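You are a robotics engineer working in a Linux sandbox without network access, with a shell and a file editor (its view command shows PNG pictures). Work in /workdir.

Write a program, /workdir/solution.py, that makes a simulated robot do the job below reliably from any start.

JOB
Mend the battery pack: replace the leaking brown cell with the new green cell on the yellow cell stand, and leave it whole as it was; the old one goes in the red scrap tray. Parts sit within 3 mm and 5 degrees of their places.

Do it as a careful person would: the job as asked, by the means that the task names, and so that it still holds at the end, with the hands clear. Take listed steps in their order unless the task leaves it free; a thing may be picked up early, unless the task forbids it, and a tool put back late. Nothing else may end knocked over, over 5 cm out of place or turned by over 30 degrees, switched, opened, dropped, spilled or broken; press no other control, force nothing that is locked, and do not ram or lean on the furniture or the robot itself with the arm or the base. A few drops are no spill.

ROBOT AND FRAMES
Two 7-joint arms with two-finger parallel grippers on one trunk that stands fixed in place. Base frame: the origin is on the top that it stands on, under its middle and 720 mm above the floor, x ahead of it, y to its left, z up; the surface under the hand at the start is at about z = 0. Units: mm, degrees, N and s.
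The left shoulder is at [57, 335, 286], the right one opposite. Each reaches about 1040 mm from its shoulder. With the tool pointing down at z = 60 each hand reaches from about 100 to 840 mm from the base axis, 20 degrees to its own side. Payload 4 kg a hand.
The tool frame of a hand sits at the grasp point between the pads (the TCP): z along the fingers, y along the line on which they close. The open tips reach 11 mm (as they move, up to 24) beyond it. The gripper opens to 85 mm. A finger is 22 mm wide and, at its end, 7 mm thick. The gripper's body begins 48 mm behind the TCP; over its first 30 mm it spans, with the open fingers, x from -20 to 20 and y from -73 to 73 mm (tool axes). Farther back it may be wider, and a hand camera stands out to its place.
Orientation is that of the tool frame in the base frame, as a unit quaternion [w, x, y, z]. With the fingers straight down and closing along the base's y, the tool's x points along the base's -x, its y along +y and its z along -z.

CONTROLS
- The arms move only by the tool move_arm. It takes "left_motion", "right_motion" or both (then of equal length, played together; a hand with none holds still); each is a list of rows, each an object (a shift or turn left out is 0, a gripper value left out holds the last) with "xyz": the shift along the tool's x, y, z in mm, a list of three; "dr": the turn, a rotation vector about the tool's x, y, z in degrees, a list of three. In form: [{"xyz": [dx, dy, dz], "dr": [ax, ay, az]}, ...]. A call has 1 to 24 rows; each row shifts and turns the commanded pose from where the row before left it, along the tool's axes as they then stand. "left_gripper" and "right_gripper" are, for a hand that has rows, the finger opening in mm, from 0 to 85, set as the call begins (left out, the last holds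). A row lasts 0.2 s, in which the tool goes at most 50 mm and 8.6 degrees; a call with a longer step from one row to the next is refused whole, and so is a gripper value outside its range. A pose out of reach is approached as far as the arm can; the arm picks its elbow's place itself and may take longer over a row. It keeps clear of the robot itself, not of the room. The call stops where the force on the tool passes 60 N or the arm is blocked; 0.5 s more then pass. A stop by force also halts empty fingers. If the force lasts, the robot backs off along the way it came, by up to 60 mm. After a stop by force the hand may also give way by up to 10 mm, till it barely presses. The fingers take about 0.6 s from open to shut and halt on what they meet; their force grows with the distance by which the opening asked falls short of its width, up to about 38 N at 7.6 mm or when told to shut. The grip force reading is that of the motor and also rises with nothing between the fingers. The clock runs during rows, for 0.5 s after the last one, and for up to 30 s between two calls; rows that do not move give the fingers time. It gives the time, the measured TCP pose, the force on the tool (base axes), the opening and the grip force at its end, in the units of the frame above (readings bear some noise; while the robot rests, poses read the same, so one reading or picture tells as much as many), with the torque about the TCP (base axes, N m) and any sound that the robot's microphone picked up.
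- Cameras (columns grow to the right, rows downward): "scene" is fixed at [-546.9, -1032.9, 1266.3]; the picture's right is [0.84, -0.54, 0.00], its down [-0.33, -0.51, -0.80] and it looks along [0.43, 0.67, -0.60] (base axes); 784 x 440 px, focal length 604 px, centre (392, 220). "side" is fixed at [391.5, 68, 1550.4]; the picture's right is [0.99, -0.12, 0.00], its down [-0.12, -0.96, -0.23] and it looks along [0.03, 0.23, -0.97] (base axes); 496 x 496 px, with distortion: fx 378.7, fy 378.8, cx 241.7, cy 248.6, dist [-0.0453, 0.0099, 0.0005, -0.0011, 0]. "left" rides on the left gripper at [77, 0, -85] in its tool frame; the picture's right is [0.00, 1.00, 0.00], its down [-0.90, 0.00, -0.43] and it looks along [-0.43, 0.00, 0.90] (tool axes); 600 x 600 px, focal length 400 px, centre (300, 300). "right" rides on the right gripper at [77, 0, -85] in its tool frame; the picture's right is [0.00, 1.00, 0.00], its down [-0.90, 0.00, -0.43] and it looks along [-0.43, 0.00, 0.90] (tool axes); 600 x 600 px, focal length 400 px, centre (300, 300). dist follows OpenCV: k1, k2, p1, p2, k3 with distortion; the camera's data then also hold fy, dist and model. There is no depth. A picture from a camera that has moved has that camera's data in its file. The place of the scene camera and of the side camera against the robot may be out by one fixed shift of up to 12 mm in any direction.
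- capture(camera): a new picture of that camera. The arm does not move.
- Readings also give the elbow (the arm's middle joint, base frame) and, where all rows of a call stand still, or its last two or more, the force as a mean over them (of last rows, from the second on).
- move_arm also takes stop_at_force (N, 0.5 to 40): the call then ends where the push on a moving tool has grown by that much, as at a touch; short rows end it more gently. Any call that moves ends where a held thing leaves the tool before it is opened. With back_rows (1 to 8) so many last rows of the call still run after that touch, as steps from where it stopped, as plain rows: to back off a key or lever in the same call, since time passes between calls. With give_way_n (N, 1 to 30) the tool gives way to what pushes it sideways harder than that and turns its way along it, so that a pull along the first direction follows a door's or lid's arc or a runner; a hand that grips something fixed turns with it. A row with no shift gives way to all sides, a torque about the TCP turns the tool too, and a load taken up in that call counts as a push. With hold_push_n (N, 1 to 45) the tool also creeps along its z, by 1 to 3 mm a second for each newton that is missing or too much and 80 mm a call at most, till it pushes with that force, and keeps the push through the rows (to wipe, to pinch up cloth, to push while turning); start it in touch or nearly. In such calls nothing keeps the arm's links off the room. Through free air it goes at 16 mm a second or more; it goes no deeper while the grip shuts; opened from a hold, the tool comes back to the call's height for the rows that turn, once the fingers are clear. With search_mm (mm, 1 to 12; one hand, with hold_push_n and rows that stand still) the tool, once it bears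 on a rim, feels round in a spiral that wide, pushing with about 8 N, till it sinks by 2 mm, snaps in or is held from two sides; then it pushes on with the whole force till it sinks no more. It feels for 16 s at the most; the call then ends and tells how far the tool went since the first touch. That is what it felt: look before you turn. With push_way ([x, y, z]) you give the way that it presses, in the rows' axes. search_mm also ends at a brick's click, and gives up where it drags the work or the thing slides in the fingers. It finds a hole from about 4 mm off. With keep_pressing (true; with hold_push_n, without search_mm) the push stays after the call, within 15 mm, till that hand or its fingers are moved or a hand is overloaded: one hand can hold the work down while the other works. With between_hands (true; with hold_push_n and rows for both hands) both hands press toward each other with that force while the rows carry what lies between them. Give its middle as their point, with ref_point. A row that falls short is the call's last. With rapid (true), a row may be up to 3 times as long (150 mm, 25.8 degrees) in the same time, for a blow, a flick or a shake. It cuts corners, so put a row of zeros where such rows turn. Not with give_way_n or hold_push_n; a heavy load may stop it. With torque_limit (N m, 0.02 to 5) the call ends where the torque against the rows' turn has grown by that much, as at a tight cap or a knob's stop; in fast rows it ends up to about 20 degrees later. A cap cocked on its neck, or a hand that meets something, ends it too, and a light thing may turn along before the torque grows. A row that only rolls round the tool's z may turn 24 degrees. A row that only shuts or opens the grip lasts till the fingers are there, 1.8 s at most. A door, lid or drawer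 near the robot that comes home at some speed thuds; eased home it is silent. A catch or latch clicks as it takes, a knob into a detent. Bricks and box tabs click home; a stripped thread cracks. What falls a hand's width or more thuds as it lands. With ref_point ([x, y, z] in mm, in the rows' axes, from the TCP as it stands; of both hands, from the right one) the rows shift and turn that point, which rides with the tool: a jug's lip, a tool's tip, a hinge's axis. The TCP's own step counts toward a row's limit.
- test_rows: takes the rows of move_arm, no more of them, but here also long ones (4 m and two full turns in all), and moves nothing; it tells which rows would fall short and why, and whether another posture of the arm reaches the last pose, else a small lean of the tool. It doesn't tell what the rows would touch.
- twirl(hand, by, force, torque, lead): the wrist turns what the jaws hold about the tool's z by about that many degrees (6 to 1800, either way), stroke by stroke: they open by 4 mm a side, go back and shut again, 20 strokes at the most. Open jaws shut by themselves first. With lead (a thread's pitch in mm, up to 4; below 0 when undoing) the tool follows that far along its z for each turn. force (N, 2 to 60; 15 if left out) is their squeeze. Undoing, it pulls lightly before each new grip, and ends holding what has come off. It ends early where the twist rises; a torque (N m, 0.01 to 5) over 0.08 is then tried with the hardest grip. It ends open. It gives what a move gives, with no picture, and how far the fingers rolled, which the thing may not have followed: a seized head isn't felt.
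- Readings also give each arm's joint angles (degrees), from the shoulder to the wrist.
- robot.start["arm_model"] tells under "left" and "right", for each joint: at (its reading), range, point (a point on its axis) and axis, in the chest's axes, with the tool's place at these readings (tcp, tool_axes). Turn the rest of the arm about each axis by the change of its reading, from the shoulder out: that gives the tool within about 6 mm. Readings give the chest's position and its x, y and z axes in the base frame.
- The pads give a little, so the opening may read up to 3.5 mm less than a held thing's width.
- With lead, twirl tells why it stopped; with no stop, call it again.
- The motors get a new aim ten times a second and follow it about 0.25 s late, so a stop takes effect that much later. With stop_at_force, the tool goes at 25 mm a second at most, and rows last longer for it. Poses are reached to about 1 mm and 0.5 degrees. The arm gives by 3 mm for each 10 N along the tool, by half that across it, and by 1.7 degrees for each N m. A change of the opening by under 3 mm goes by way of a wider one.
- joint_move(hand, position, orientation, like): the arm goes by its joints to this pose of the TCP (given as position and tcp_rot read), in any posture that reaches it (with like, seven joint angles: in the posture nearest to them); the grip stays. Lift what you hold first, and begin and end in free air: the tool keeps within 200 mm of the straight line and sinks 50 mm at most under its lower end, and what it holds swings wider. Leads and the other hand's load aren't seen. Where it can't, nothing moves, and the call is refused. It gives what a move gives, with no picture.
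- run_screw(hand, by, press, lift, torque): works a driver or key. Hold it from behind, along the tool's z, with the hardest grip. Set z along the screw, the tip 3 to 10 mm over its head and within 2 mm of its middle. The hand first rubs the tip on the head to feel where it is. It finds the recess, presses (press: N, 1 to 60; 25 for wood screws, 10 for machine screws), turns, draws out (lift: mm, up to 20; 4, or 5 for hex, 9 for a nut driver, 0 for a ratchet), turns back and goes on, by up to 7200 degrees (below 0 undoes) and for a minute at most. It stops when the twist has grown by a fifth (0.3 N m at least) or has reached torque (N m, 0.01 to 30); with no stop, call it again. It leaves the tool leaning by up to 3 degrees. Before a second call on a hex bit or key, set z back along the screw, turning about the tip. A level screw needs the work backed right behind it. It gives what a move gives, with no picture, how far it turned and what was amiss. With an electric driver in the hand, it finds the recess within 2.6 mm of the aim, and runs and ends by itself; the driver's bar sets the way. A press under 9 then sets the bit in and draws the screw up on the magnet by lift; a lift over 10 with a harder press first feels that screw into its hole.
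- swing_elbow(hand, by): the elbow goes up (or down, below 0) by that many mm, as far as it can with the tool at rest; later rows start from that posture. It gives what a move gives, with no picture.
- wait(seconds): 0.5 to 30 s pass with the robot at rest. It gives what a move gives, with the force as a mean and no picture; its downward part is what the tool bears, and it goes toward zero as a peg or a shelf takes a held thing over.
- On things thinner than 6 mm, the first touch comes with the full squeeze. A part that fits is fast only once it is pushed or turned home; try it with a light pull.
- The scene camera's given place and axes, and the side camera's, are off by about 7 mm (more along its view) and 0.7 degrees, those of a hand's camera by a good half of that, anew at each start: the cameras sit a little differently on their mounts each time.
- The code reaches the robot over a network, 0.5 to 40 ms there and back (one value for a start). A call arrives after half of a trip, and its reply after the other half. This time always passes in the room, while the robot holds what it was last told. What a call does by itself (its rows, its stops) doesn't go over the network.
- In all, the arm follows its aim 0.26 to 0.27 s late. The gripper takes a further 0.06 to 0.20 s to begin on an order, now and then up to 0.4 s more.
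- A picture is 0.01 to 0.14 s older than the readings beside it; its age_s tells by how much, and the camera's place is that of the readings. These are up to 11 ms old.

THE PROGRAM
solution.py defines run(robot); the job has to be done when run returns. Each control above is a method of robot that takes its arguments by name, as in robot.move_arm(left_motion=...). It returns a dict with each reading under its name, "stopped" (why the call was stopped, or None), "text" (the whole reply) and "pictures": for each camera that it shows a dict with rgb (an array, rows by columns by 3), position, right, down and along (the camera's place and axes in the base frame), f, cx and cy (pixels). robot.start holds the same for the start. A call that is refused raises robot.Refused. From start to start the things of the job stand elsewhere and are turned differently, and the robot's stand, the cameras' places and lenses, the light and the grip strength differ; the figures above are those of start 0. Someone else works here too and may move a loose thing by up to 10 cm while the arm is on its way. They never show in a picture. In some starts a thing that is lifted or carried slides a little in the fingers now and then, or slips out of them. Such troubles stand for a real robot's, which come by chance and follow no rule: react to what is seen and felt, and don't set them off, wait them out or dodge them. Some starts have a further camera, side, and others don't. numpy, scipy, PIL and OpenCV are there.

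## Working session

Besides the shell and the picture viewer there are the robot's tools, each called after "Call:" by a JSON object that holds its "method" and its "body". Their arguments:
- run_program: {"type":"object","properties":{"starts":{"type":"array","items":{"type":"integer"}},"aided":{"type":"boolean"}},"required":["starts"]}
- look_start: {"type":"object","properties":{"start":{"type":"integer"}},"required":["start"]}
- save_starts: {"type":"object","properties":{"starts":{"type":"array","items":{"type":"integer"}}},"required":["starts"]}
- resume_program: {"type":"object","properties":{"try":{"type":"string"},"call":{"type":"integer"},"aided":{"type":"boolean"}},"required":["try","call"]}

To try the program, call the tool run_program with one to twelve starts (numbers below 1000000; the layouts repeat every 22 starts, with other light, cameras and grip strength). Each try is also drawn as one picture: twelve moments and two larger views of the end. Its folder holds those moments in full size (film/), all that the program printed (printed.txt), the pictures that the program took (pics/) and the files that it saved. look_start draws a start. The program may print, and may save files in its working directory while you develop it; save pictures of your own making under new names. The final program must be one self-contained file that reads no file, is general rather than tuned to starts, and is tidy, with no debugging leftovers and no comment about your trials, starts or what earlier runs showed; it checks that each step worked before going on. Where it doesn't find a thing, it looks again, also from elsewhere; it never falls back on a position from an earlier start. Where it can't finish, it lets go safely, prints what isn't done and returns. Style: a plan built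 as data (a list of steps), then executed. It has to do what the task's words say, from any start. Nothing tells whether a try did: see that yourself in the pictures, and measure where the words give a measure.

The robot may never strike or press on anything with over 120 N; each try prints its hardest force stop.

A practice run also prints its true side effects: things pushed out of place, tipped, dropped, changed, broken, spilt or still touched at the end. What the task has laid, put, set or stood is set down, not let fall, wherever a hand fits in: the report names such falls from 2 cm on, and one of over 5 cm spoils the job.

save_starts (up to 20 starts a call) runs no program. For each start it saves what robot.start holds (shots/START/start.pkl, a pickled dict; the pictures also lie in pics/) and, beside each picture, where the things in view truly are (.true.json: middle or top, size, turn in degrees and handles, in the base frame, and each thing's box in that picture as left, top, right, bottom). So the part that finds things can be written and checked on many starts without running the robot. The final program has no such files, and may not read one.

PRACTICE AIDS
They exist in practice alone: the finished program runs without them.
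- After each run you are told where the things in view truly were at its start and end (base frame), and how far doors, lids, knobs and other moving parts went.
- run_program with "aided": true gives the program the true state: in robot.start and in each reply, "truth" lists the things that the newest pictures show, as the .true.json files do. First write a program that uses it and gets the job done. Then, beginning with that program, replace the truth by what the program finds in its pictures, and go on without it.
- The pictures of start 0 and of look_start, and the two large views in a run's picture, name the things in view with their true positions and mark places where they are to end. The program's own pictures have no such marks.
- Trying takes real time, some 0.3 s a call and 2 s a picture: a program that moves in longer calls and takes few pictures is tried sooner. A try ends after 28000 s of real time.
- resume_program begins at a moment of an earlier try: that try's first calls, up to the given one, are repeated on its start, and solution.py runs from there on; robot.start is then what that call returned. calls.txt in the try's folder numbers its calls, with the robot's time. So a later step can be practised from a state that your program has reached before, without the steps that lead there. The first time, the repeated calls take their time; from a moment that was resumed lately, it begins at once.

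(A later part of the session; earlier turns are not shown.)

View /workdir/dev/m.png

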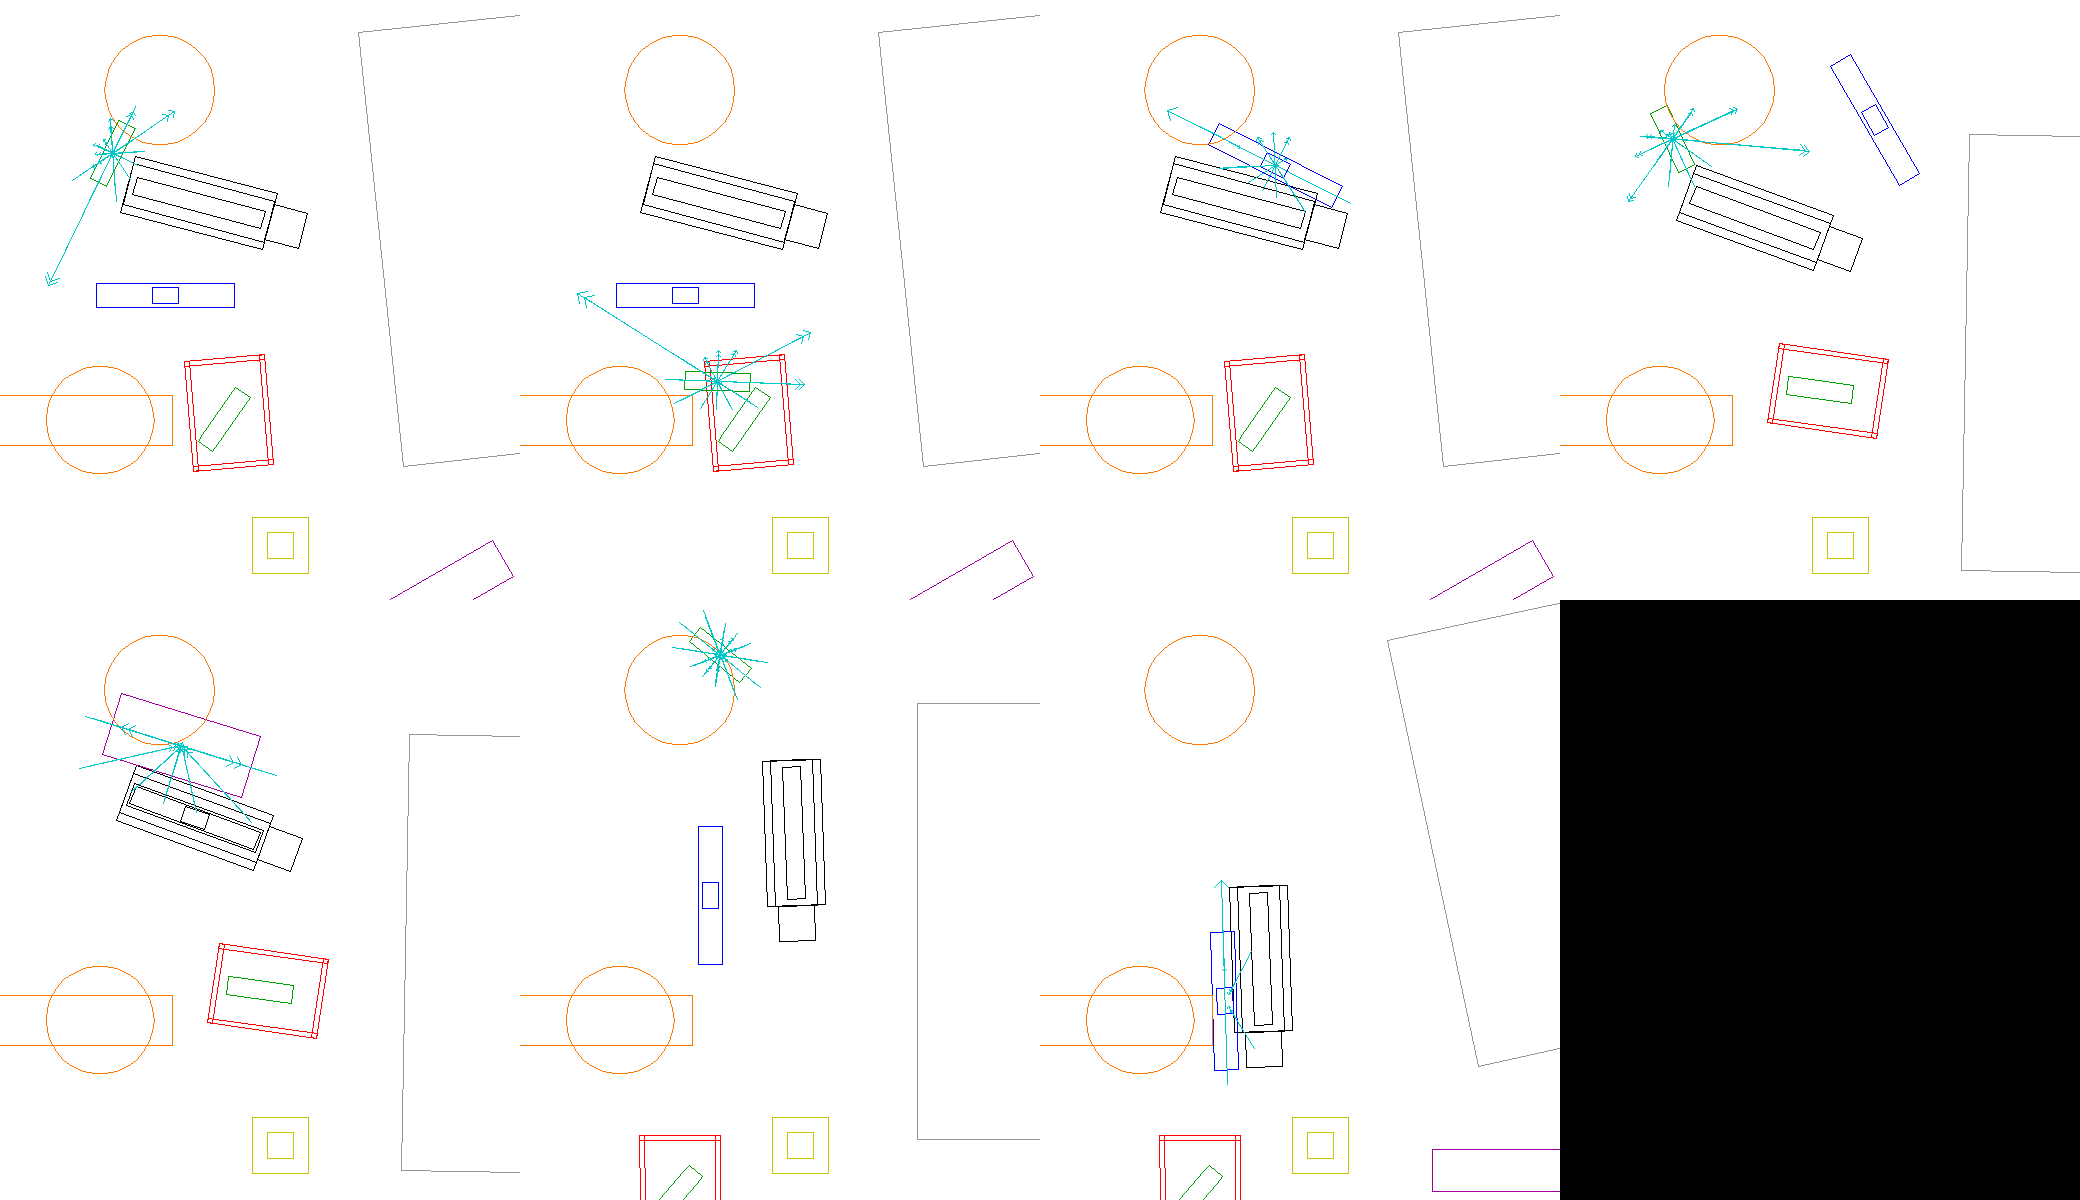

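```bash
cd /workdir; ls; ls dev src; wc -l src/*; cat dev/build.sh
```

```text
__pycache__
dev
pics
runs
shots
solution.py
src
start0
dev:
a.txt
b.txt
bias.py
build.sh
cov.pkl
dbg.py
dims.py
drop.py
e1.py
e10.py
e2.py
e3.py
e4.py
e5.py
e6.py
e7.py
e8.py
e9.py
ed.py
f1.txt
f2.txt
fa.txt
fake.py
fb.txt
geo.py
hs.py
kin0.py
lib0.py
m.png
m0.png
m1.png
m2.png
m58.pkl
mc.py
mc2.py
mcplot.py
mkdrop.py
mont.py
montage.py
mounts.pkl
old
p58.pkl
pics.py
po.py
rt.py
s58.py
sm.py
sum.py
t.py
tr.py
v.py
w.py
x1.py
x2.py
x3.py
x4.py
x5.py
x6.py

src:
p0_head.py
p1_geo.py
p2_things.py
p3_vision.py
p4_motion.py
p5_job.py
   32 src/p0_head.py
  207 src/p1_geo.py
  160 src/p2_things.py
  256 src/p3_vision.py
  399 src/p4_motion.py
  845 src/p5_job.py
 1899 total
#!/bin/bash
# build.sh [extra dev files]
cd /workdir; cat src/p0_head.py src/p1_geo.py src/p2_things.py src/p3_vision.py src/p4_motion.py src/p5_job.py "$@" > solution.py
```

```bash
cd /workdir; cat src/p0* src/p1* src/p2*
```

```text
"""Mend the battery pack: swap the leaking brown cell for the new green one.

One hand holds the pack down by its nose while the other pulls the cover off. The right hand does the
rest, guided by its camera: board off, old cell into the tray, new cell in, board on, cover on.

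Lengths are in mm, angles in degrees, forces in N. A pose is a 4 x 4 matrix in the base frame.
"""
import contextlib
import itertools
from dataclasses import dataclass

import cv2
import numpy as np
from scipy.sparse.csgraph import dijkstra
from scipy.spatial.transform import Rotation

inv = np.linalg.inv
norm = np.linalg.norm


class Trouble(Exception):
    """A step did not go as expected."""


class NoWay(Trouble):
    """An arm is hemmed in."""


class NoGrasp(Trouble):
    """The fingers cannot get at a thing."""


# ---------------------------------------------------------------- poses

def shift(x=0.0, y=0.0, z=0.0):
    pose = np.eye(4)
    pose[:3, 3] = x, y, z
    return pose


def turn(x=0.0, y=0.0, z=0.0):
    """The pose that turns by this rotation vector."""
    pose = np.eye(4)
    pose[:3, :3] = Rotation.from_rotvec([x, y, z], degrees=True).as_matrix()
    return pose


def flat(x, y, yaw, z=0.0):
    return shift(x, y, z) @ turn(z=yaw)


def step_of(values):
    return shift(*values[:3]) @ turn(*values[3:])


def frame_at(origin, y, up=(0, 0, 1)):
    """The pose with this origin and this y axis whose z is nearest to up."""
    axes = np.array([np.cross(y, up), y, np.cross(np.cross(y, up), y)])
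    pose = shift(*origin)
    pose[:3, :3] = axes.T / norm(axes, axis=1)
    return pose


def turn_of(pose):
    return Rotation.from_matrix(pose[..., :3, :3]).as_rotvec(degrees=True)


def yaw_of(pose):
    return np.degrees(np.arctan2(pose[1, 0], pose[0, 0]))


def place(pose, points):
    """Points of a body (m x 3) at one pose or at many."""
    return np.asarray(points, float) @ np.swapaxes(pose[..., :3, :3], -1, -2) + pose[..., None, :3, 3]


def apart(a, b):
    """Distance and angle between two poses."""
    return norm(a[:3, 3] - b[:3, 3]), norm(turn_of(inv(a) @ b))


def wrap(angle):
    return (angle + 180.0) % 360.0 - 180.0


FINGERS_DOWN = turn(y=180)


# ---------------------------------------------------------------- the arms

def tip_reach(gap):
    """How far the finger tips reach beyond the TCP at this opening."""
    return np.interp(gap, [0, 20, 42, 60, 85], [24.2, 24.0, 22.0, 19.0, 11.0])


def hand_spheres(gap):
    """Spheres (x, y, z, radius) that cover the hand and the wrist, in the tool frame."""
    tip, half = tip_reach(gap), gap / 2
    knuckles = np.linspace((half + 23, tip - 51), (np.interp(gap, [0, 42], [53, 59]), -63 - 0.28 * gap), 3)
    spheres = []
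    for side, edge in itertools.product((-1, 1), (-1, 1)):
        spheres += [(6 * edge, side * (half + 4), tip - back, 5.5) for back in (5, 16, 27)]
        spheres += [(4 * edge, side * (half + 11), tip - 40, 12), (5 * edge, side * (half + 17), tip - 60, 15)]
        spheres += [(5 * edge, side * y, z, 12) for y, z in knuckles]
    for side in (-1, 1):
        spheres += [(0, side * (half / 2 + 24), -72, 21), (82, side * 9, -96, 20), (60, side * 28, -151, 24)]
        spheres += [(-40, side * 7, -back, 19) for back in (91, 111)]
    spheres += [(0, 0, -68, 21), (55, 0, -118, 20)] + [(0, 0, -back, 43) for back in range(105, 300, 35)]
    return np.array(spheres, float)


def spin(axis, angles):
    """Rotation matrices about one axis."""
    cross = np.cross(np.eye(3), axis)
    angles = np.radians(angles)[:, None, None]
    return np.eye(3) + np.sin(angles) * cross + (1 - np.cos(angles)) * (cross @ cross)


class Arm:
    """Kinematics of one arm, from the robot's own model. Works on many postures at once."""

    def __init__(self, start, hand):
        model = start['arm_model'][hand]
        chest = shift(*start['chest position'])
        chest[:3, :3] = np.array(start['chest axes']).T
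        self.limits = np.array(model['range'])
        self.points = place(chest, model['point'])
        self.axes = np.array(model['axis']) @ chest[:3, :3].T
        self.axes /= norm(self.axes, axis=1, keepdims=True)
        self.tool = shift(*model['tcp'])
        self.tool[:3, :3] = Rotation.from_matrix(np.array(model['tool_axes']).T).as_matrix()
        self.tool = chest @ self.tool
        tool, points, axes = self.forward(-np.array([model['at']]))
        self.tool, self.points, self.axes = tool[0], points[0], axes[0]
        self.signs = np.sign(self.axes.sum(1))
        self.shoulder = np.r_[self.points[0, :2], self.points[1, 2]]

    def forward(self, q):
        """Tool poses, and a point and the axis of each joint."""
        frame = np.tile(np.eye(4), (len(q), 1, 1))
        joint = frame.copy()
        points, axes = [], []
        for point, axis, angles in zip(self.points, self.axes, np.transpose(q)):
            points.append(frame[:, :3, :3] @ point + frame[:, :3, 3])
            axes.append(frame[:, :3, :3] @ axis)
            joint[:, :3, :3] = spin(axis, angles)
            joint[:, :3, 3] = point - joint[:, :3, :3] @ point
            frame = frame @ joint
        return frame @ self.tool, np.stack(points, 1), np.stack(axes, 1)

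    def follow(self, q, poses, rounds=6):
        """The postures nearest to q that reach the poses, and whether they do."""
        q = np.array(q, float)
        for _ in range(rounds):
            tool, points, axes = self.forward(q)
            miss = np.hstack([(poses - tool)[:, :3, 3] / 300, np.radians(turn_of(poses @ inv(tool)))])
            rates = np.concatenate([np.cross(axes, tool[:, None, :3, 3] - points) / 300, axes], 2)
            square = rates.transpose(0, 2, 1) @ rates + 1e-4 * np.eye(6)
            q += np.degrees(rates @ np.linalg.solve(square, miss[..., None]))[..., 0].clip(-20, 20)
        return q, norm(miss, axis=1) < 0.005

    def postures(self, poses, swing):
        """Elbow-up postures for the poses, the elbow swung aside by so many degrees."""
        upper, fore, hand = np.diff([*self.points[1::2, 2], self.tool[2, 3]])
        reach = poses[:, :3, 3] - hand * poses[:, :3, 2] - self.shoulder
        span = norm(reach, axis=1, keepdims=True).clip(upper - fore + 1, upper + fore - 1)
        line = reach / norm(reach, axis=1, keepdims=True)
        aside = np.cross([0, 0, 1], line)
        aside /= norm(aside, axis=1, keepdims=True) + 1e-9
        swing = np.radians(np.reshape(swing, (-1, 1)))
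        out = np.cos(swing) * np.cross(line, aside) + np.sin(swing) * aside
        along = (upper ** 2 - fore ** 2 + span ** 2) / (2 * span)
        elbow = along * line + np.sqrt(upper ** 2 - along ** 2) * out
        hinge = np.cross(out, line)
        upper_arm = np.stack([np.cross(hinge, elbow / upper), hinge, elbow / upper], 2)
        bend = np.degrees(np.arccos((span[:, 0] ** 2 - upper ** 2 - fore ** 2) / (2 * upper * fore)))
        forearm = upper_arm @ spin(np.array([0, 1, 0]), bend)
        wrist = forearm.transpose(0, 2, 1) @ poses[:, :3, :3] @ self.tool[:3, :3].T
        q = np.c_[self.ball_joint(upper_arm, 2), bend, self.ball_joint(wrist, 0)] * self.signs
        q, reached = self.follow(q, poses, 4)
        return wrap(q), reached

    @staticmethod
    def ball_joint(turns, least):
        """Angles about z, y and z that make these turns, the one numbered least within 90."""
        first = np.arctan2(turns[:, 1, 2], turns[:, 0, 2])
        last = np.arctan2(turns[:, 2, 1], -turns[:, 2, 0])
        angles = np.degrees(np.c_[first, np.arccos(turns[:, 2, 2].clip(-1, 1)), last])
        other = wrap(angles * [1, -1, 1] + [180, 0, 180])
        return np.where(np.abs(angles[:, [least]]) > 90, other, angles)

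    def room(self, q):
        """Degrees left to the nearest joint limit; the elbow counts threefold."""
        left = np.minimum(q - self.limits[:, 0], self.limits[:, 1] - q)
        return (left * [1, 1, 1, 3, 1, 1, 1]).min(-1)

    def spheres(self, q, gap):
        """Centres and radii of spheres over the upper arm (8), the forearm (7) and the hand."""
        tool, points, _ = self.forward(q)
        shoulder, elbow, wrist = points[:, 1:2], points[:, 3:4], points[:, 5:6]
        upper = shoulder + (elbow - shoulder) * np.linspace(0, 1, 8)[:, None]
        fore = elbow + (wrist - elbow) * np.linspace(0, 1, 8)[1:, None]
        hand = hand_spheres(gap)
        radii = np.r_[58, [52] * 6, 58, [48] * 6, 52, hand[:, 3]]
        return np.concatenate([upper, fore, place(tool, hand[:, :3])], 1), radii


# ---------------------------------------------------------------- obstacles

def box(pose, low, high):
    """Distance function of a box."""
    low, high, back = np.array(low, float), np.array(high, float), inv(pose)

    def distance(points):
        over = np.abs(points @ back[:3, :3].T + back[:3, 3] - (low + high) / 2) - (high - low) / 2
        return norm(over.clip(0), axis=-1) + over.max(-1).clip(None, 0)
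    return distance


def rod(a, b, radius):
    """Distance function of a rod with round ends."""
    a, line = np.array(a, float), np.subtract(b, a)

    def distance(points):
        share = ((points - a) @ line / (line @ line)).clip(0, 1)
        return norm(points - a - share[..., None] * line, axis=-1) - radius
    return distance


def balls(centres, radii):
    """Distance function of a set of spheres."""
    def distance(points):
        square = (points ** 2).sum(-1)[..., None] - 2 * points @ centres.T + (centres ** 2).sum(-1)
        return (np.sqrt(square.clip(0)) - radii).min(-1)
    return distance


TRUNK = [rod((0, 0, 0), (0, 0, 55), 54), box(np.eye(4), (-112, -25, 90), (72, 25, 110)),
         rod((-25, 0, 110), (-150, 0, 700), 25), rod((-150, 0, 720), (-130, 0, 800), 65)]


# ---------------------------------------------------------------- the things

def lattice(low, high, spacing=1e3):
    """Points that fill a box; by default just its corners."""
    lines = [np.linspace(a, b, int(np.ceil((b - a) / spacing)) + 1) for a, b in zip(low, high)]
    return np.array(list(itertools.product(*lines)))


def rounded(low, high, radius):
    """Points on the corners of a box with round edges."""
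    ways = lattice((-2, -2, -2), (2, 2, 2), 1)
    ways = ways[np.abs(ways).max(1) == 2]
    middle, half = np.add(low, high) / 2, np.subtract(high, low) / 2
    return middle + np.sign(ways + 1e-6) * (half - radius) + radius * ways / norm(ways, axis=1, keepdims=True)


def drum(radius, *heights, x=0.0):
    """Points on the rims of an upright cylinder."""
    angles = np.radians(np.arange(0, 360, 12))
    return np.array([(x + radius * np.cos(a), radius * np.sin(a), z) for z in heights for a in angles])


def turned(pose, step, span=360):
    return [turn(z=yaw) @ pose for yaw in np.arange(0, span, step)]


@dataclass(eq=False)
class Thing:
    """A thing on the bench. Its frame lies in the middle of its underside, x along it (of a cell, z)."""
    name: str
    colours: tuple              # it is found by the first; the others may be taken for other things
    patches: list               # convex pieces as (colour, points), later ones over earlier ones
    blocks: list                # boxes (low, high) to keep clear of
    rests: list                 # the ways in which it can lie on the table, one for each outline
    least: int = 40             # so many points of its outline have to be seen
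    width: float = 0.0          # of a part that is handled: between the fingers
    mark: np.ndarray = None     # points of its top that have another colour than its underside
    grips: list = ()            # to take it once fallen: (cost, point, line of closing, width, depth of the tips)
    seat: np.ndarray = None     # its pose in the pack
    fitted: bool = False        # whether it is there
    pose: np.ndarray = None     # None while it is fitted, held or lost
    last_pose: np.ndarray = None
    view: object = None         # the picture in which it was last found

    @property
    def is_cell(self):
        return 'cell' in self.name

    @property
    def flip(self):
        """Turns it upside down where it is."""
        return shift(z=self.points()[:, 2].max()) @ turn(y=180)

    @property
    def ends(self):
        return [(0, 0, 0), (0, 0, CELL_LENGTH)] if self.is_cell else [(-60, 0, 0), (60, 0, 0)]

    def points(self, spacing=1e3):
        return np.vstack([lattice(low, high, spacing) for low, high in self.blocks])

    def bottom(self, pose):
        return place(pose, self.points())[:, 2].min()

    def offset(self, pose, other):
        """How far the ends of the thing are apart between the two poses."""
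        return norm(place(pose, self.ends) - place(other, self.ends), axis=1).max()

    def likeness(self, pose):
        """How well the pose agrees with the last one in which way is up and, less so, in heading."""
        if self.last_pose is None:
            return pose[2, 2]
        return (self.last_pose[:3, :3] * pose[:3, :3]).sum(0) @ (0 if self.is_cell else 0.5, 0, 1)

    def twins(self, pose):
        """The poses that give a part the same outline: either way up, each with the heading most like the last."""
        if not self.width:
            return [pose]
        ways_up = [UPRIGHT] + [self.flip] * (self.name != 'board')
        return [max((pose @ way @ turn(z=yaw) for yaw in (0, 180)), key=self.likeness) for way in ways_up]

    def solids(self):
        return [box(self.pose, *block) for block in self.blocks]


UPRIGHT = np.eye(4)
CELL_LENGTH = 65.0
LYING = shift(z=9) @ turn(y=90) @ shift(z=-CELL_LENGTH / 2)
WELLS = [shift(23.0 * number, 0, 4) for number in range(-2, 3)]
NOSE_TOP = shift(96, 0, 25)
TRAY_FLOOR = 3.0
LEAFLET_LEAN = 28.8

CASE_PATCHES = [('dark', rounded((-73, -29, 0), (73, 29, 6), 2)), ('dark', lattice((-73, -20.7, 0), (73, 20.7, 30))),
                ('dark', rounded((66, -18, 0), (108, 18, 25), 4)),
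                *[('red', lattice((x - 1.15, -13, 25.5), (x + 1.15, 13, 25.5))) for x in (84, 90, 96)],
                (None, lattice((-66, -9, 30), (66, 9, 70)))]
CASE_BLOCKS = [((-73, -29, 0), (73, 29, 6)), ((-73, -21, 0), (73, 21, 36)), ((73, -18, 0), (108, 18, 26)),
               ((-66, -9, 0), (66, 9, 78))]


TRUNK_PIECES = [drum(58, 0, 90), lattice((-116, -33, 88), (80, 33, 114), 30),
                np.vstack([drum(30, height, x=-0.212 * height) for height in range(110, 700, 20)])]


def make_cover():
    shell = np.maximum(rounded((-73.1, -20.8, -9), (73.1, 20.8, 60), 1), (-99, -99, 0))
    rails = [rounded((-45, y - 2.1, 59.5), (45, y + 2.1, 64), 0.5) for y in (-12, 12)]
    rests = [UPRIGHT, shift(z=20.8) @ turn(x=90), shift(z=73.1) @ turn(y=90)]
    grips = [(0, (x, 0, 15), (0, 1, 0), 42, 14) for x in (-52, 52)] + [(0, (x, 0, 30), (0, 0, 1), 60, 2) for x in (-63, 63)]
    return Thing('cover', ('purple', 'dark'), [('purple', shell), *[('not purple', rail) for rail in rails]],
                 [((-73, -21, 0), (73, 21, 64))], [pose for rest in rests for pose in turned(rest, 10, 180)],
                 60, 42, lattice((-40, -12, 63), (40, 12, 63), 24), grips, shift(z=30), True)


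def make_board():
    patches = [('blue', lattice((-56.7, -12, 0), (56.7, 12, 1.5))), ('blue', drum(6.3, 0, 1.8, x=-63)),
               ('blue', drum(6.3, 0, 1.8, x=63)), (None, lattice((-13, -8, 2), (13, 8, 14)))]
    rests = turned(UPRIGHT, 10, 180) + turned(shift(z=14) @ turn(x=180), 10, 180) + turned(shift(z=12) @ turn(x=108), 10)
    grips = [grip for x in (-44, 44) for grip in ((0, (x, 0, 1), (0, 1, 0), 24, 10), (5, (x, 0, 1), (0, 0, 1), 2, 3))]
    return Thing('board', ('blue',), patches, [((-69, -12, 0), (69, 12, 2)), ((-13, -8, 0), (13, 8, 14))], rests,
                 35, 16, lattice((-10, -5, 14), (10, 5, 14), 3), grips, shift(z=69), True)


def make_cell(name, colour, fitted):
    patches = [(colour, np.vstack([drum(9, 0.8, 64.4), drum(8.2, 0, 65)])), (None, drum(13, 65)),
               ('white', drum(7.5, 65.4))]
    grips = [(0, (0, 0, 42), spun[:3, 1], 18, 7) for spun in turned(UPRIGHT, 30, 180)]
    grips.append((40, (0, 0, CELL_LENGTH / 2), (0, 0, 1), CELL_LENGTH, 7))
    return Thing(name, (colour,), patches, [((-9, -9, 0), (9, 9, CELL_LENGTH))], [UPRIGHT] + turned(LYING, 15, 180),
                 14, 18, drum(4, CELL_LENGTH), grips, fitted=fitted)


def make_things():
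    tray = np.vstack([drum(5.5, 0, 24) + corner for corner in lattice((-49.5, -34.5, 0), (49.5, 34.5, 0))])
    tray_walls = [((-55, y - 2.5, 0), (55, y + 2.5, 24)) for y in (-37.5, 37.5)]
    tray_walls += [((x - 2.5, -40, 0), (x + 2.5, 40, 24)) for x in (-52.5, 52.5)]
    sheet = lattice((0, -211, 0), (0, 211, 303))
    foot = place(turn(y=-LEAFLET_LEAN), lattice((0, -211, 0), (191, 211, 0)))
    things = [
        Thing('leaflet', ('paper', 'purple', 'green', 'blue', 'red', 'dark'), [('paper', foot), ('paper', sheet)],
              [((-8, -218, 0), (175, 218, 310))], turned(turn(z=-40) @ turn(y=LEAFLET_LEAN), 10, 81)),
        Thing('pack', (), [], [], turned(UPRIGHT, 10), 90),
        Thing('tray', ('red',), [('red', tray)],
              tray_walls + [((-55, -40, 0), (55, 40, TRAY_FLOOR))], turned(UPRIGHT, 10, 180)),
        Thing('stand', ('yellow',), [('yellow', rounded((-28, -28, 0), (28, 28, 4), 2))],
              [((-28, -28, 0), (28, 28, 5)), ((-13, -13, 0), (13, 13, 20))], turned(UPRIGHT, 10, 90)),
        make_cover(), make_board(), make_cell('old cell', 'brown', True), make_cell('new cell', 'green', False)]
    return {thing.name: thing for thing in things}


def dress(pack, cover, board):
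    """Gives the pack the look and the bulk that it has with the parts now fitted."""
    pack.colours = ('purple', 'red') if cover.fitted else ('dark', 'green', 'brown', 'red')
    pack.patches, pack.blocks = list(CASE_PATCHES), list(CASE_BLOCKS)
    top = cover if cover.fitted else board
    if top.fitted:
        pack.patches += [(colour, place(top.seat, points)) for colour, points in top.patches]
        pack.blocks += [place(top.seat, block) for block in top.blocks]
```

```bash
cd /workdir; cat src/p3*
```

```text
# ---------------------------------------------------------------- seeing

HUES = {  # hue, its spread, least saturation
    'purple': (10, 36, 0.18), 'red': (-35, 13, 0.35), 'brown': (-60, 14, 0.4),
    'yellow': (-86, 12, 0.55), 'green': (-172, 35, 0.35), 'blue': (117, 25, 0.45)}
TABLE_TINT = (0.035, -0.19)


def colour_maps(rgb):
    """For each colour, how surely each pixel has it (0 to 1). The table sets the white balance."""
    red, green, blue = np.log(cv2.GaussianBlur(rgb, (0, 0), 0.8) + 6).transpose(2, 0, 1)
    warm, cold, light = red - green, blue - (red + green) / 2, (red + green + blue) / 3
    pale = (np.abs(warm) < 0.25) & (cold > -0.6) & (light > np.percentile(light, 50))
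    table = pale & (np.abs(cold - np.percentile(cold[pale], 20)) < 0.06)
    warm = warm - np.median(warm[table]) + TABLE_TINT[0]
    cold = cold - np.median(cold[table]) + TABLE_TINT[1]
    light = light - np.median(light[table])
    strength, hue = np.hypot(warm, cold), np.degrees(np.arctan2(cold, warm))
    margins = {name: np.minimum(strength - least, np.radians(spread - np.abs(wrap(hue - middle))) * strength * 2)
               for name, (middle, spread, least) in HUES.items()}
    margins['table'] = np.minimum.reduce([0.12 - np.abs(warm - TABLE_TINT[0]), -0.1 - cold, cold + 0.45, light + 0.9]) * 3
    margins['paper'] = np.minimum((0.1 - strength) * 3, light + 0.8)
    margins['dark'] = np.minimum.reduce([cold - 0.13 * light - 0.02, (-0.3 - light) / 2, 0.35 - strength])
    margins['white'] = np.minimum(0.25 - strength, light + 1.1)
    margins.update({'not purple': -margins['purple'], 'not blue': -margins['blue'], 'not green': warm + 0.2})
    maps = {name: (0.5 + margin * 5).clip(0, 1).astype(np.float32) for name, margin in margins.items()}
    for change, size in ((cv2.MORPH_OPEN, 3), (cv2.MORPH_CLOSE, 15)):   # fringes of red go, the crust is filled in
        maps['brown'] = cv2.morphologyEx(maps['brown'], change, cv2.getStructuringElement(cv2.MORPH_ELLIPSE, (size, size)))
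    return maps


def mount_of(picture, tool):
    """The pose of a hand camera in the tool frame, as its picture gives it."""
    camera = shift(*picture['position'])
    camera[:3, :3] = Rotation.from_matrix(np.array([picture[axis] for axis in ('right', 'down', 'along')]).T).as_matrix()
    return inv(tool) @ camera


def finger_points(gap):
    """Convex pieces of the gripper as its camera sees it, in the tool frame."""
    tip, half = tip_reach(gap), gap / 2
    pieces = [lattice((-20, -70, -56), (18, 70, -53), 15)]
    for side in (-1, 1):
        pieces.append(lattice((-12, half, tip - 40), (12, half + 9, tip + 1)) * (1, side, 1))
        links = [lattice((-14, half + 1, tip - 55), (14, half + 18, tip - 38)),
                 lattice((-18, half / 2 + 10, -56), (18, half / 2 + 50, -52))]
        pieces.append(np.vstack(links) * (1, side, 1))
    return pieces


class Camera:
    """A hand camera at one pose of the tool."""

    def __init__(self, picture, tool, mount, gap):
        self.tool, self.pose = tool, tool @ mount
        self.size = np.array(picture['rgb'].shape[:2])
        self.focal, self.centre = picture['f'], np.array([picture['cx'], picture['cy']]) - 0.5
        self.free = ~self.paint([place(tool, piece) for piece in finger_points(gap)])

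    def hide(self, thing, pose):
        self.free &= ~self.paint([place(pose, lattice(np.subtract(low, 1), np.add(high, 1))) for low, high in thing.blocks])

    def project(self, points, camera=None):
        seen = place(inv(self.pose if camera is None else camera), points)
        return self.centre + self.focal * seen[..., :2] / seen[..., 2:].clip(5)

    def ground(self, pixel, height):
        """The point at that height which the pixel shows."""
        ray = self.pose[:3, :3] @ np.r_[(pixel - self.centre) / self.focal, 1]
        return self.pose[:3, 3] + ray * (height - self.pose[2, 3]) / min(ray[2], -0.1)

    def paint(self, pieces, shrink=1):
        """The pixels that these convex pieces cover."""
        mask = np.zeros(self.size // shrink, np.uint8)
        for points in pieces:
            points = points[(points - self.pose[:3, 3]) @ self.pose[:3, 2] > 8]
            if len(points) > 2:
                cv2.fillConvexPoly(mask, cv2.convexHull((self.project(points) / shrink).round().astype(np.int32)), 1)
        return mask > 0

    @staticmethod
    def read(image, pixels):
        """Values of an image at rows of pixels; zero outside it."""
        return cv2.remap(image.astype(np.float32, copy=False), pixels.astype(np.float32), None, cv2.INTER_LINEAR)


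class View(Camera):
    """One picture of a hand camera."""

    def __init__(self, picture, tool, mount, gap, calibrated=True):
        super().__init__(picture, tool, mount, gap)
        self.calibrated = calibrated
        self.rgb = picture['rgb'].astype(np.float32)
        self.maps = colour_maps(self.rgb)

    def share_of(self, colour, points):
        """How much of that colour the picture has at these points."""
        return self.read(self.maps[colour], self.project(points)[None]).mean()

    def outline(self, points):
        """Points along the outline of a convex piece, with the outward way at each in the picture."""
        pixels = self.project(points).astype(np.float32)
        order = cv2.convexHull(pixels, returnPoints=False)[:, 0]
        order = np.r_[order, order[0]]
        sides = np.diff(pixels[order], axis=0)
        lengths = norm(sides, axis=1) + 1e-6
        ends = np.r_[0, np.cumsum(lengths)]
        marks = np.arange(1, ends[-1], max(3, ends[-1] / 240))
        side = np.searchsorted(ends, marks) - 1
        share = ((marks - ends[side]) / lengths[side])[:, None]
        outward = (sides[:, ::-1] * (1, -1) / lengths[:, None])[side]
        return points[order[side]] * (1 - share) + points[order[side + 1]] * share, outward

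    def edges(self, patches, pose, reach):
        """Where the picture shows the outlines of the patches, within so many pixels of where they should be.

        Gives rows of: the point on the thing, the outward way, the pixel found and its weight (0 if none).
        """
        def hidden(colour, points):
            """Whether this is a flat marking that faces away."""
            sight = (inv(pose) @ self.pose)[:3, 3] - points.mean(0)
            return colour != patches[0][0] and np.ptp(points[:, 2]) < 5 and sight[2] < 0.2 * norm(sight)

        patches = [patch for patch in patches if not hidden(*patch)]
        found = [np.zeros((0, 8))]
        pieces = [place(pose, points) for _, points in patches]
        steps = np.arange(-reach - 3, reach + 3.1, 0.5)
        for number, (colour, _) in enumerate(patches):
            if colour is None:
                continue
            over = [piece for other, piece in enumerate(pieces)
                    if other != number and (other > number or patches[other][0] == colour)]
            points, outward = self.outline(pieces[number])
            if not len(points):
                continue
            pixels = self.project(points)
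            beside = pixels[:, None] + outward[:, None] * np.array([-3, 0, 3])[:, None]
            shown = (self.read(self.free, beside).min(1) > 0.9) & (self.read(self.paint(over), beside)[:, 2] < 0.1)
            lines = pixels[:, None] + outward[:, None] * steps[:, None]
            aside = outward[:, None, ::-1] * (1, -1)
            inside, shades = (np.mean([self.read(image, lines + aside * k) for k in (-1, 0, 1)], 0)
                              for image in (self.maps[colour], self.rgb))
            drop = (inside[:, :-8] - inside[:, 8:])[:, 2:-2] * (self.read(self.free, lines)[:, 8:-4] > 0.9)
            slope = norm(shades[:, 2:] - shades[:, :-2], axis=2)
            best = (drop * slope[:, 5:-5] ** 0.5 / (1 + (steps[6:-6] / reach) ** 2)).argmax(1)
            rows, window = np.arange(len(best))[:, None], best[:, None] + np.arange(-3, 4)
            peak = slope[rows, window + 5]
            peak = (peak - peak.max(1, keepdims=True) / 2).clip(0) + 1e-6
            offset = (peak * steps[window + 6]).sum(1) / peak.sum(1)
            weight = (drop[rows[:, 0], best] > 0.4) * (peak.max(1) / 6).clip(0.2, 1)
            found.append(np.c_[place(inv(pose), points), outward, pixels + outward * offset[:, None], weight][shown])
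        return np.vstack(found)

    def blobs(self, colour, usable, shrink):
        """The largest patches of that colour, each filled out to its hull, in a picture shrunk so many times."""
        mask = (cv2.medianBlur(self.maps[colour], 3) > 0.5)[::shrink, ::shrink] & usable
        bridge = int(24 * self.focal / self.pose[2, 3] / shrink)
        labels = cv2.connectedComponents(cv2.dilate(mask.astype(np.uint8), np.ones((bridge, bridge))))[1] * mask
        sizes = np.bincount(labels[mask], minlength=1)
        for label in np.argsort(-sizes)[:4]:
            if sizes[label] * shrink ** 2 >= 40:
                hull = cv2.convexHull(np.argwhere(labels == label)[:, ::-1].astype(np.int32))
                yield (cv2.fillConvexPoly(np.zeros(mask.shape, np.uint8), hull, 1) > 0) & usable

    def guesses(self, thing, usable, perched=False):
        """Rough poses at which the thing covers a blob of its colour, on the table or else perched on something."""
        pieces = [points for colour, points in thing.patches if colour == thing.colours[0]]
        middle, size = np.vstack(pieces).mean(0, keepdims=True), np.ptp(np.vstack(pieces), axis=0).max()
        shrink = int(np.clip(size * self.focal / self.pose[2, 3] / (90 if perched else 30), 1, 4))
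        usable, eye = usable[::shrink, ::shrink], self.pose[:3, 3]

        def cover(pose):
            return self.paint([place(pose, points) for points in pieces], shrink) & usable

        def overlap(pose, blob):
            covered = cover(pose)
            return np.count_nonzero(covered & blob) / np.count_nonzero(covered | blob)

        def spot(pixels, height):
            return self.ground(np.argwhere(pixels).mean(0)[::-1] * shrink, height)

        def laid_on(blob, pose):
            centre = place(pose, middle)[0]
            target = spot(blob, centre[2])
            pose = shift(*(target - centre)) @ pose
            for _ in range(2):
                if cover(pose).any():
                    pose = shift(*(target - spot(cover(pose), centre[2]))) @ pose
            nearer = np.clip(1 - np.sqrt(cover(pose).sum() / blob.sum()), 0, 0.5) * perched
            return shift(*(eye - target) * nearer) @ pose

        def polished(pose, blob):
            best = overlap(pose, blob)
            for scale in (8, 8, 4, 4, 2, 2, 1) * (1 + perched):
                centre = place(pose, middle)[0]
                moves = np.diag([size / 120] * 3 + [1.0] * 3)
                moves[2, :3] = (eye - centre) / 200
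                moves = moves[range(6) if perched else [0, 1, 5]] * scale
                for move in [*moves, *-moves]:
                    tried = shift(*centre) @ step_of(move) @ shift(*-centre) @ pose
                    best, pose = max((best, pose), (overlap(tried, blob), tried), key=lambda item: item[0])
            return best, pose

        found = []
        for blob in self.blobs(thing.colours[0], usable, shrink):
            laid = sorted((laid_on(blob, rest) for rest in thing.rests), key=lambda pose: -overlap(pose, blob))
            for best, pose in (polished(pose, blob) for pose in laid[:6 if perched else 4]):
                if best > 0.45:
                    found += [twin for twin in thing.twins(pose) if all(max(apart(twin, other)) > 3 for other in found)]
        return found


@dataclass
class Match:
    pose: np.ndarray
    mount: np.ndarray   # what the camera's pose has to be corrected by
    share: float        # of the outline in view that was found in its place
    count: int          # of the points so found

    @property
    def merit(self):
        return self.share * self.count


def fit(views, patches, pose, frame, slack, mount_slack=0.0, reaches=(16, 8, 4, 3)):
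    """Moves the patches till their outlines lie on the edges in the pictures.

    slack tells how far they may shift along and turn about the axes of the frame, mount_slack the same of the camera.
    """
    start, cameras = inv(frame) @ pose, [view.pose for view in views]

    def poses(values):
        return frame @ step_of(values[:6] * slack) @ start, step_of(values[6:] * mount_slack)

    def misses(values):
        pose, mount = poses(values)
        return np.concatenate([
            ((view.project(place(pose, rows[:, :3]), camera @ mount) - rows[:, 5:7]) * rows[:, 3:5]).sum(1)
            for view, camera, rows in zip(views, cameras, edges)])

    values, mount = np.zeros(12), np.eye(4)
    for reach in reaches:
        edges = [view.edges(patches, pose, reach) for view in views]
        weights = np.vstack(edges)[:, 7]
        for _ in range(4):
            miss = misses(values)
            rates = np.transpose([misses(values + 1e-3 * unit) - miss for unit in np.eye(12)]) * 1e3
            trust = weights / (1 + (miss * 5 / reach) ** 2)
            values -= np.linalg.solve(rates.T * trust @ rates + np.eye(12), rates.T * trust @ miss + values)
        pose, mount = poses(values)
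        for view, camera in zip(views, cameras):
            view.pose = camera @ mount
    good = (weights > 0) & (np.abs(misses(values)) < 1.5)
    return Match(pose, mount, good.sum() / max(len(good), 1), good.sum())
```

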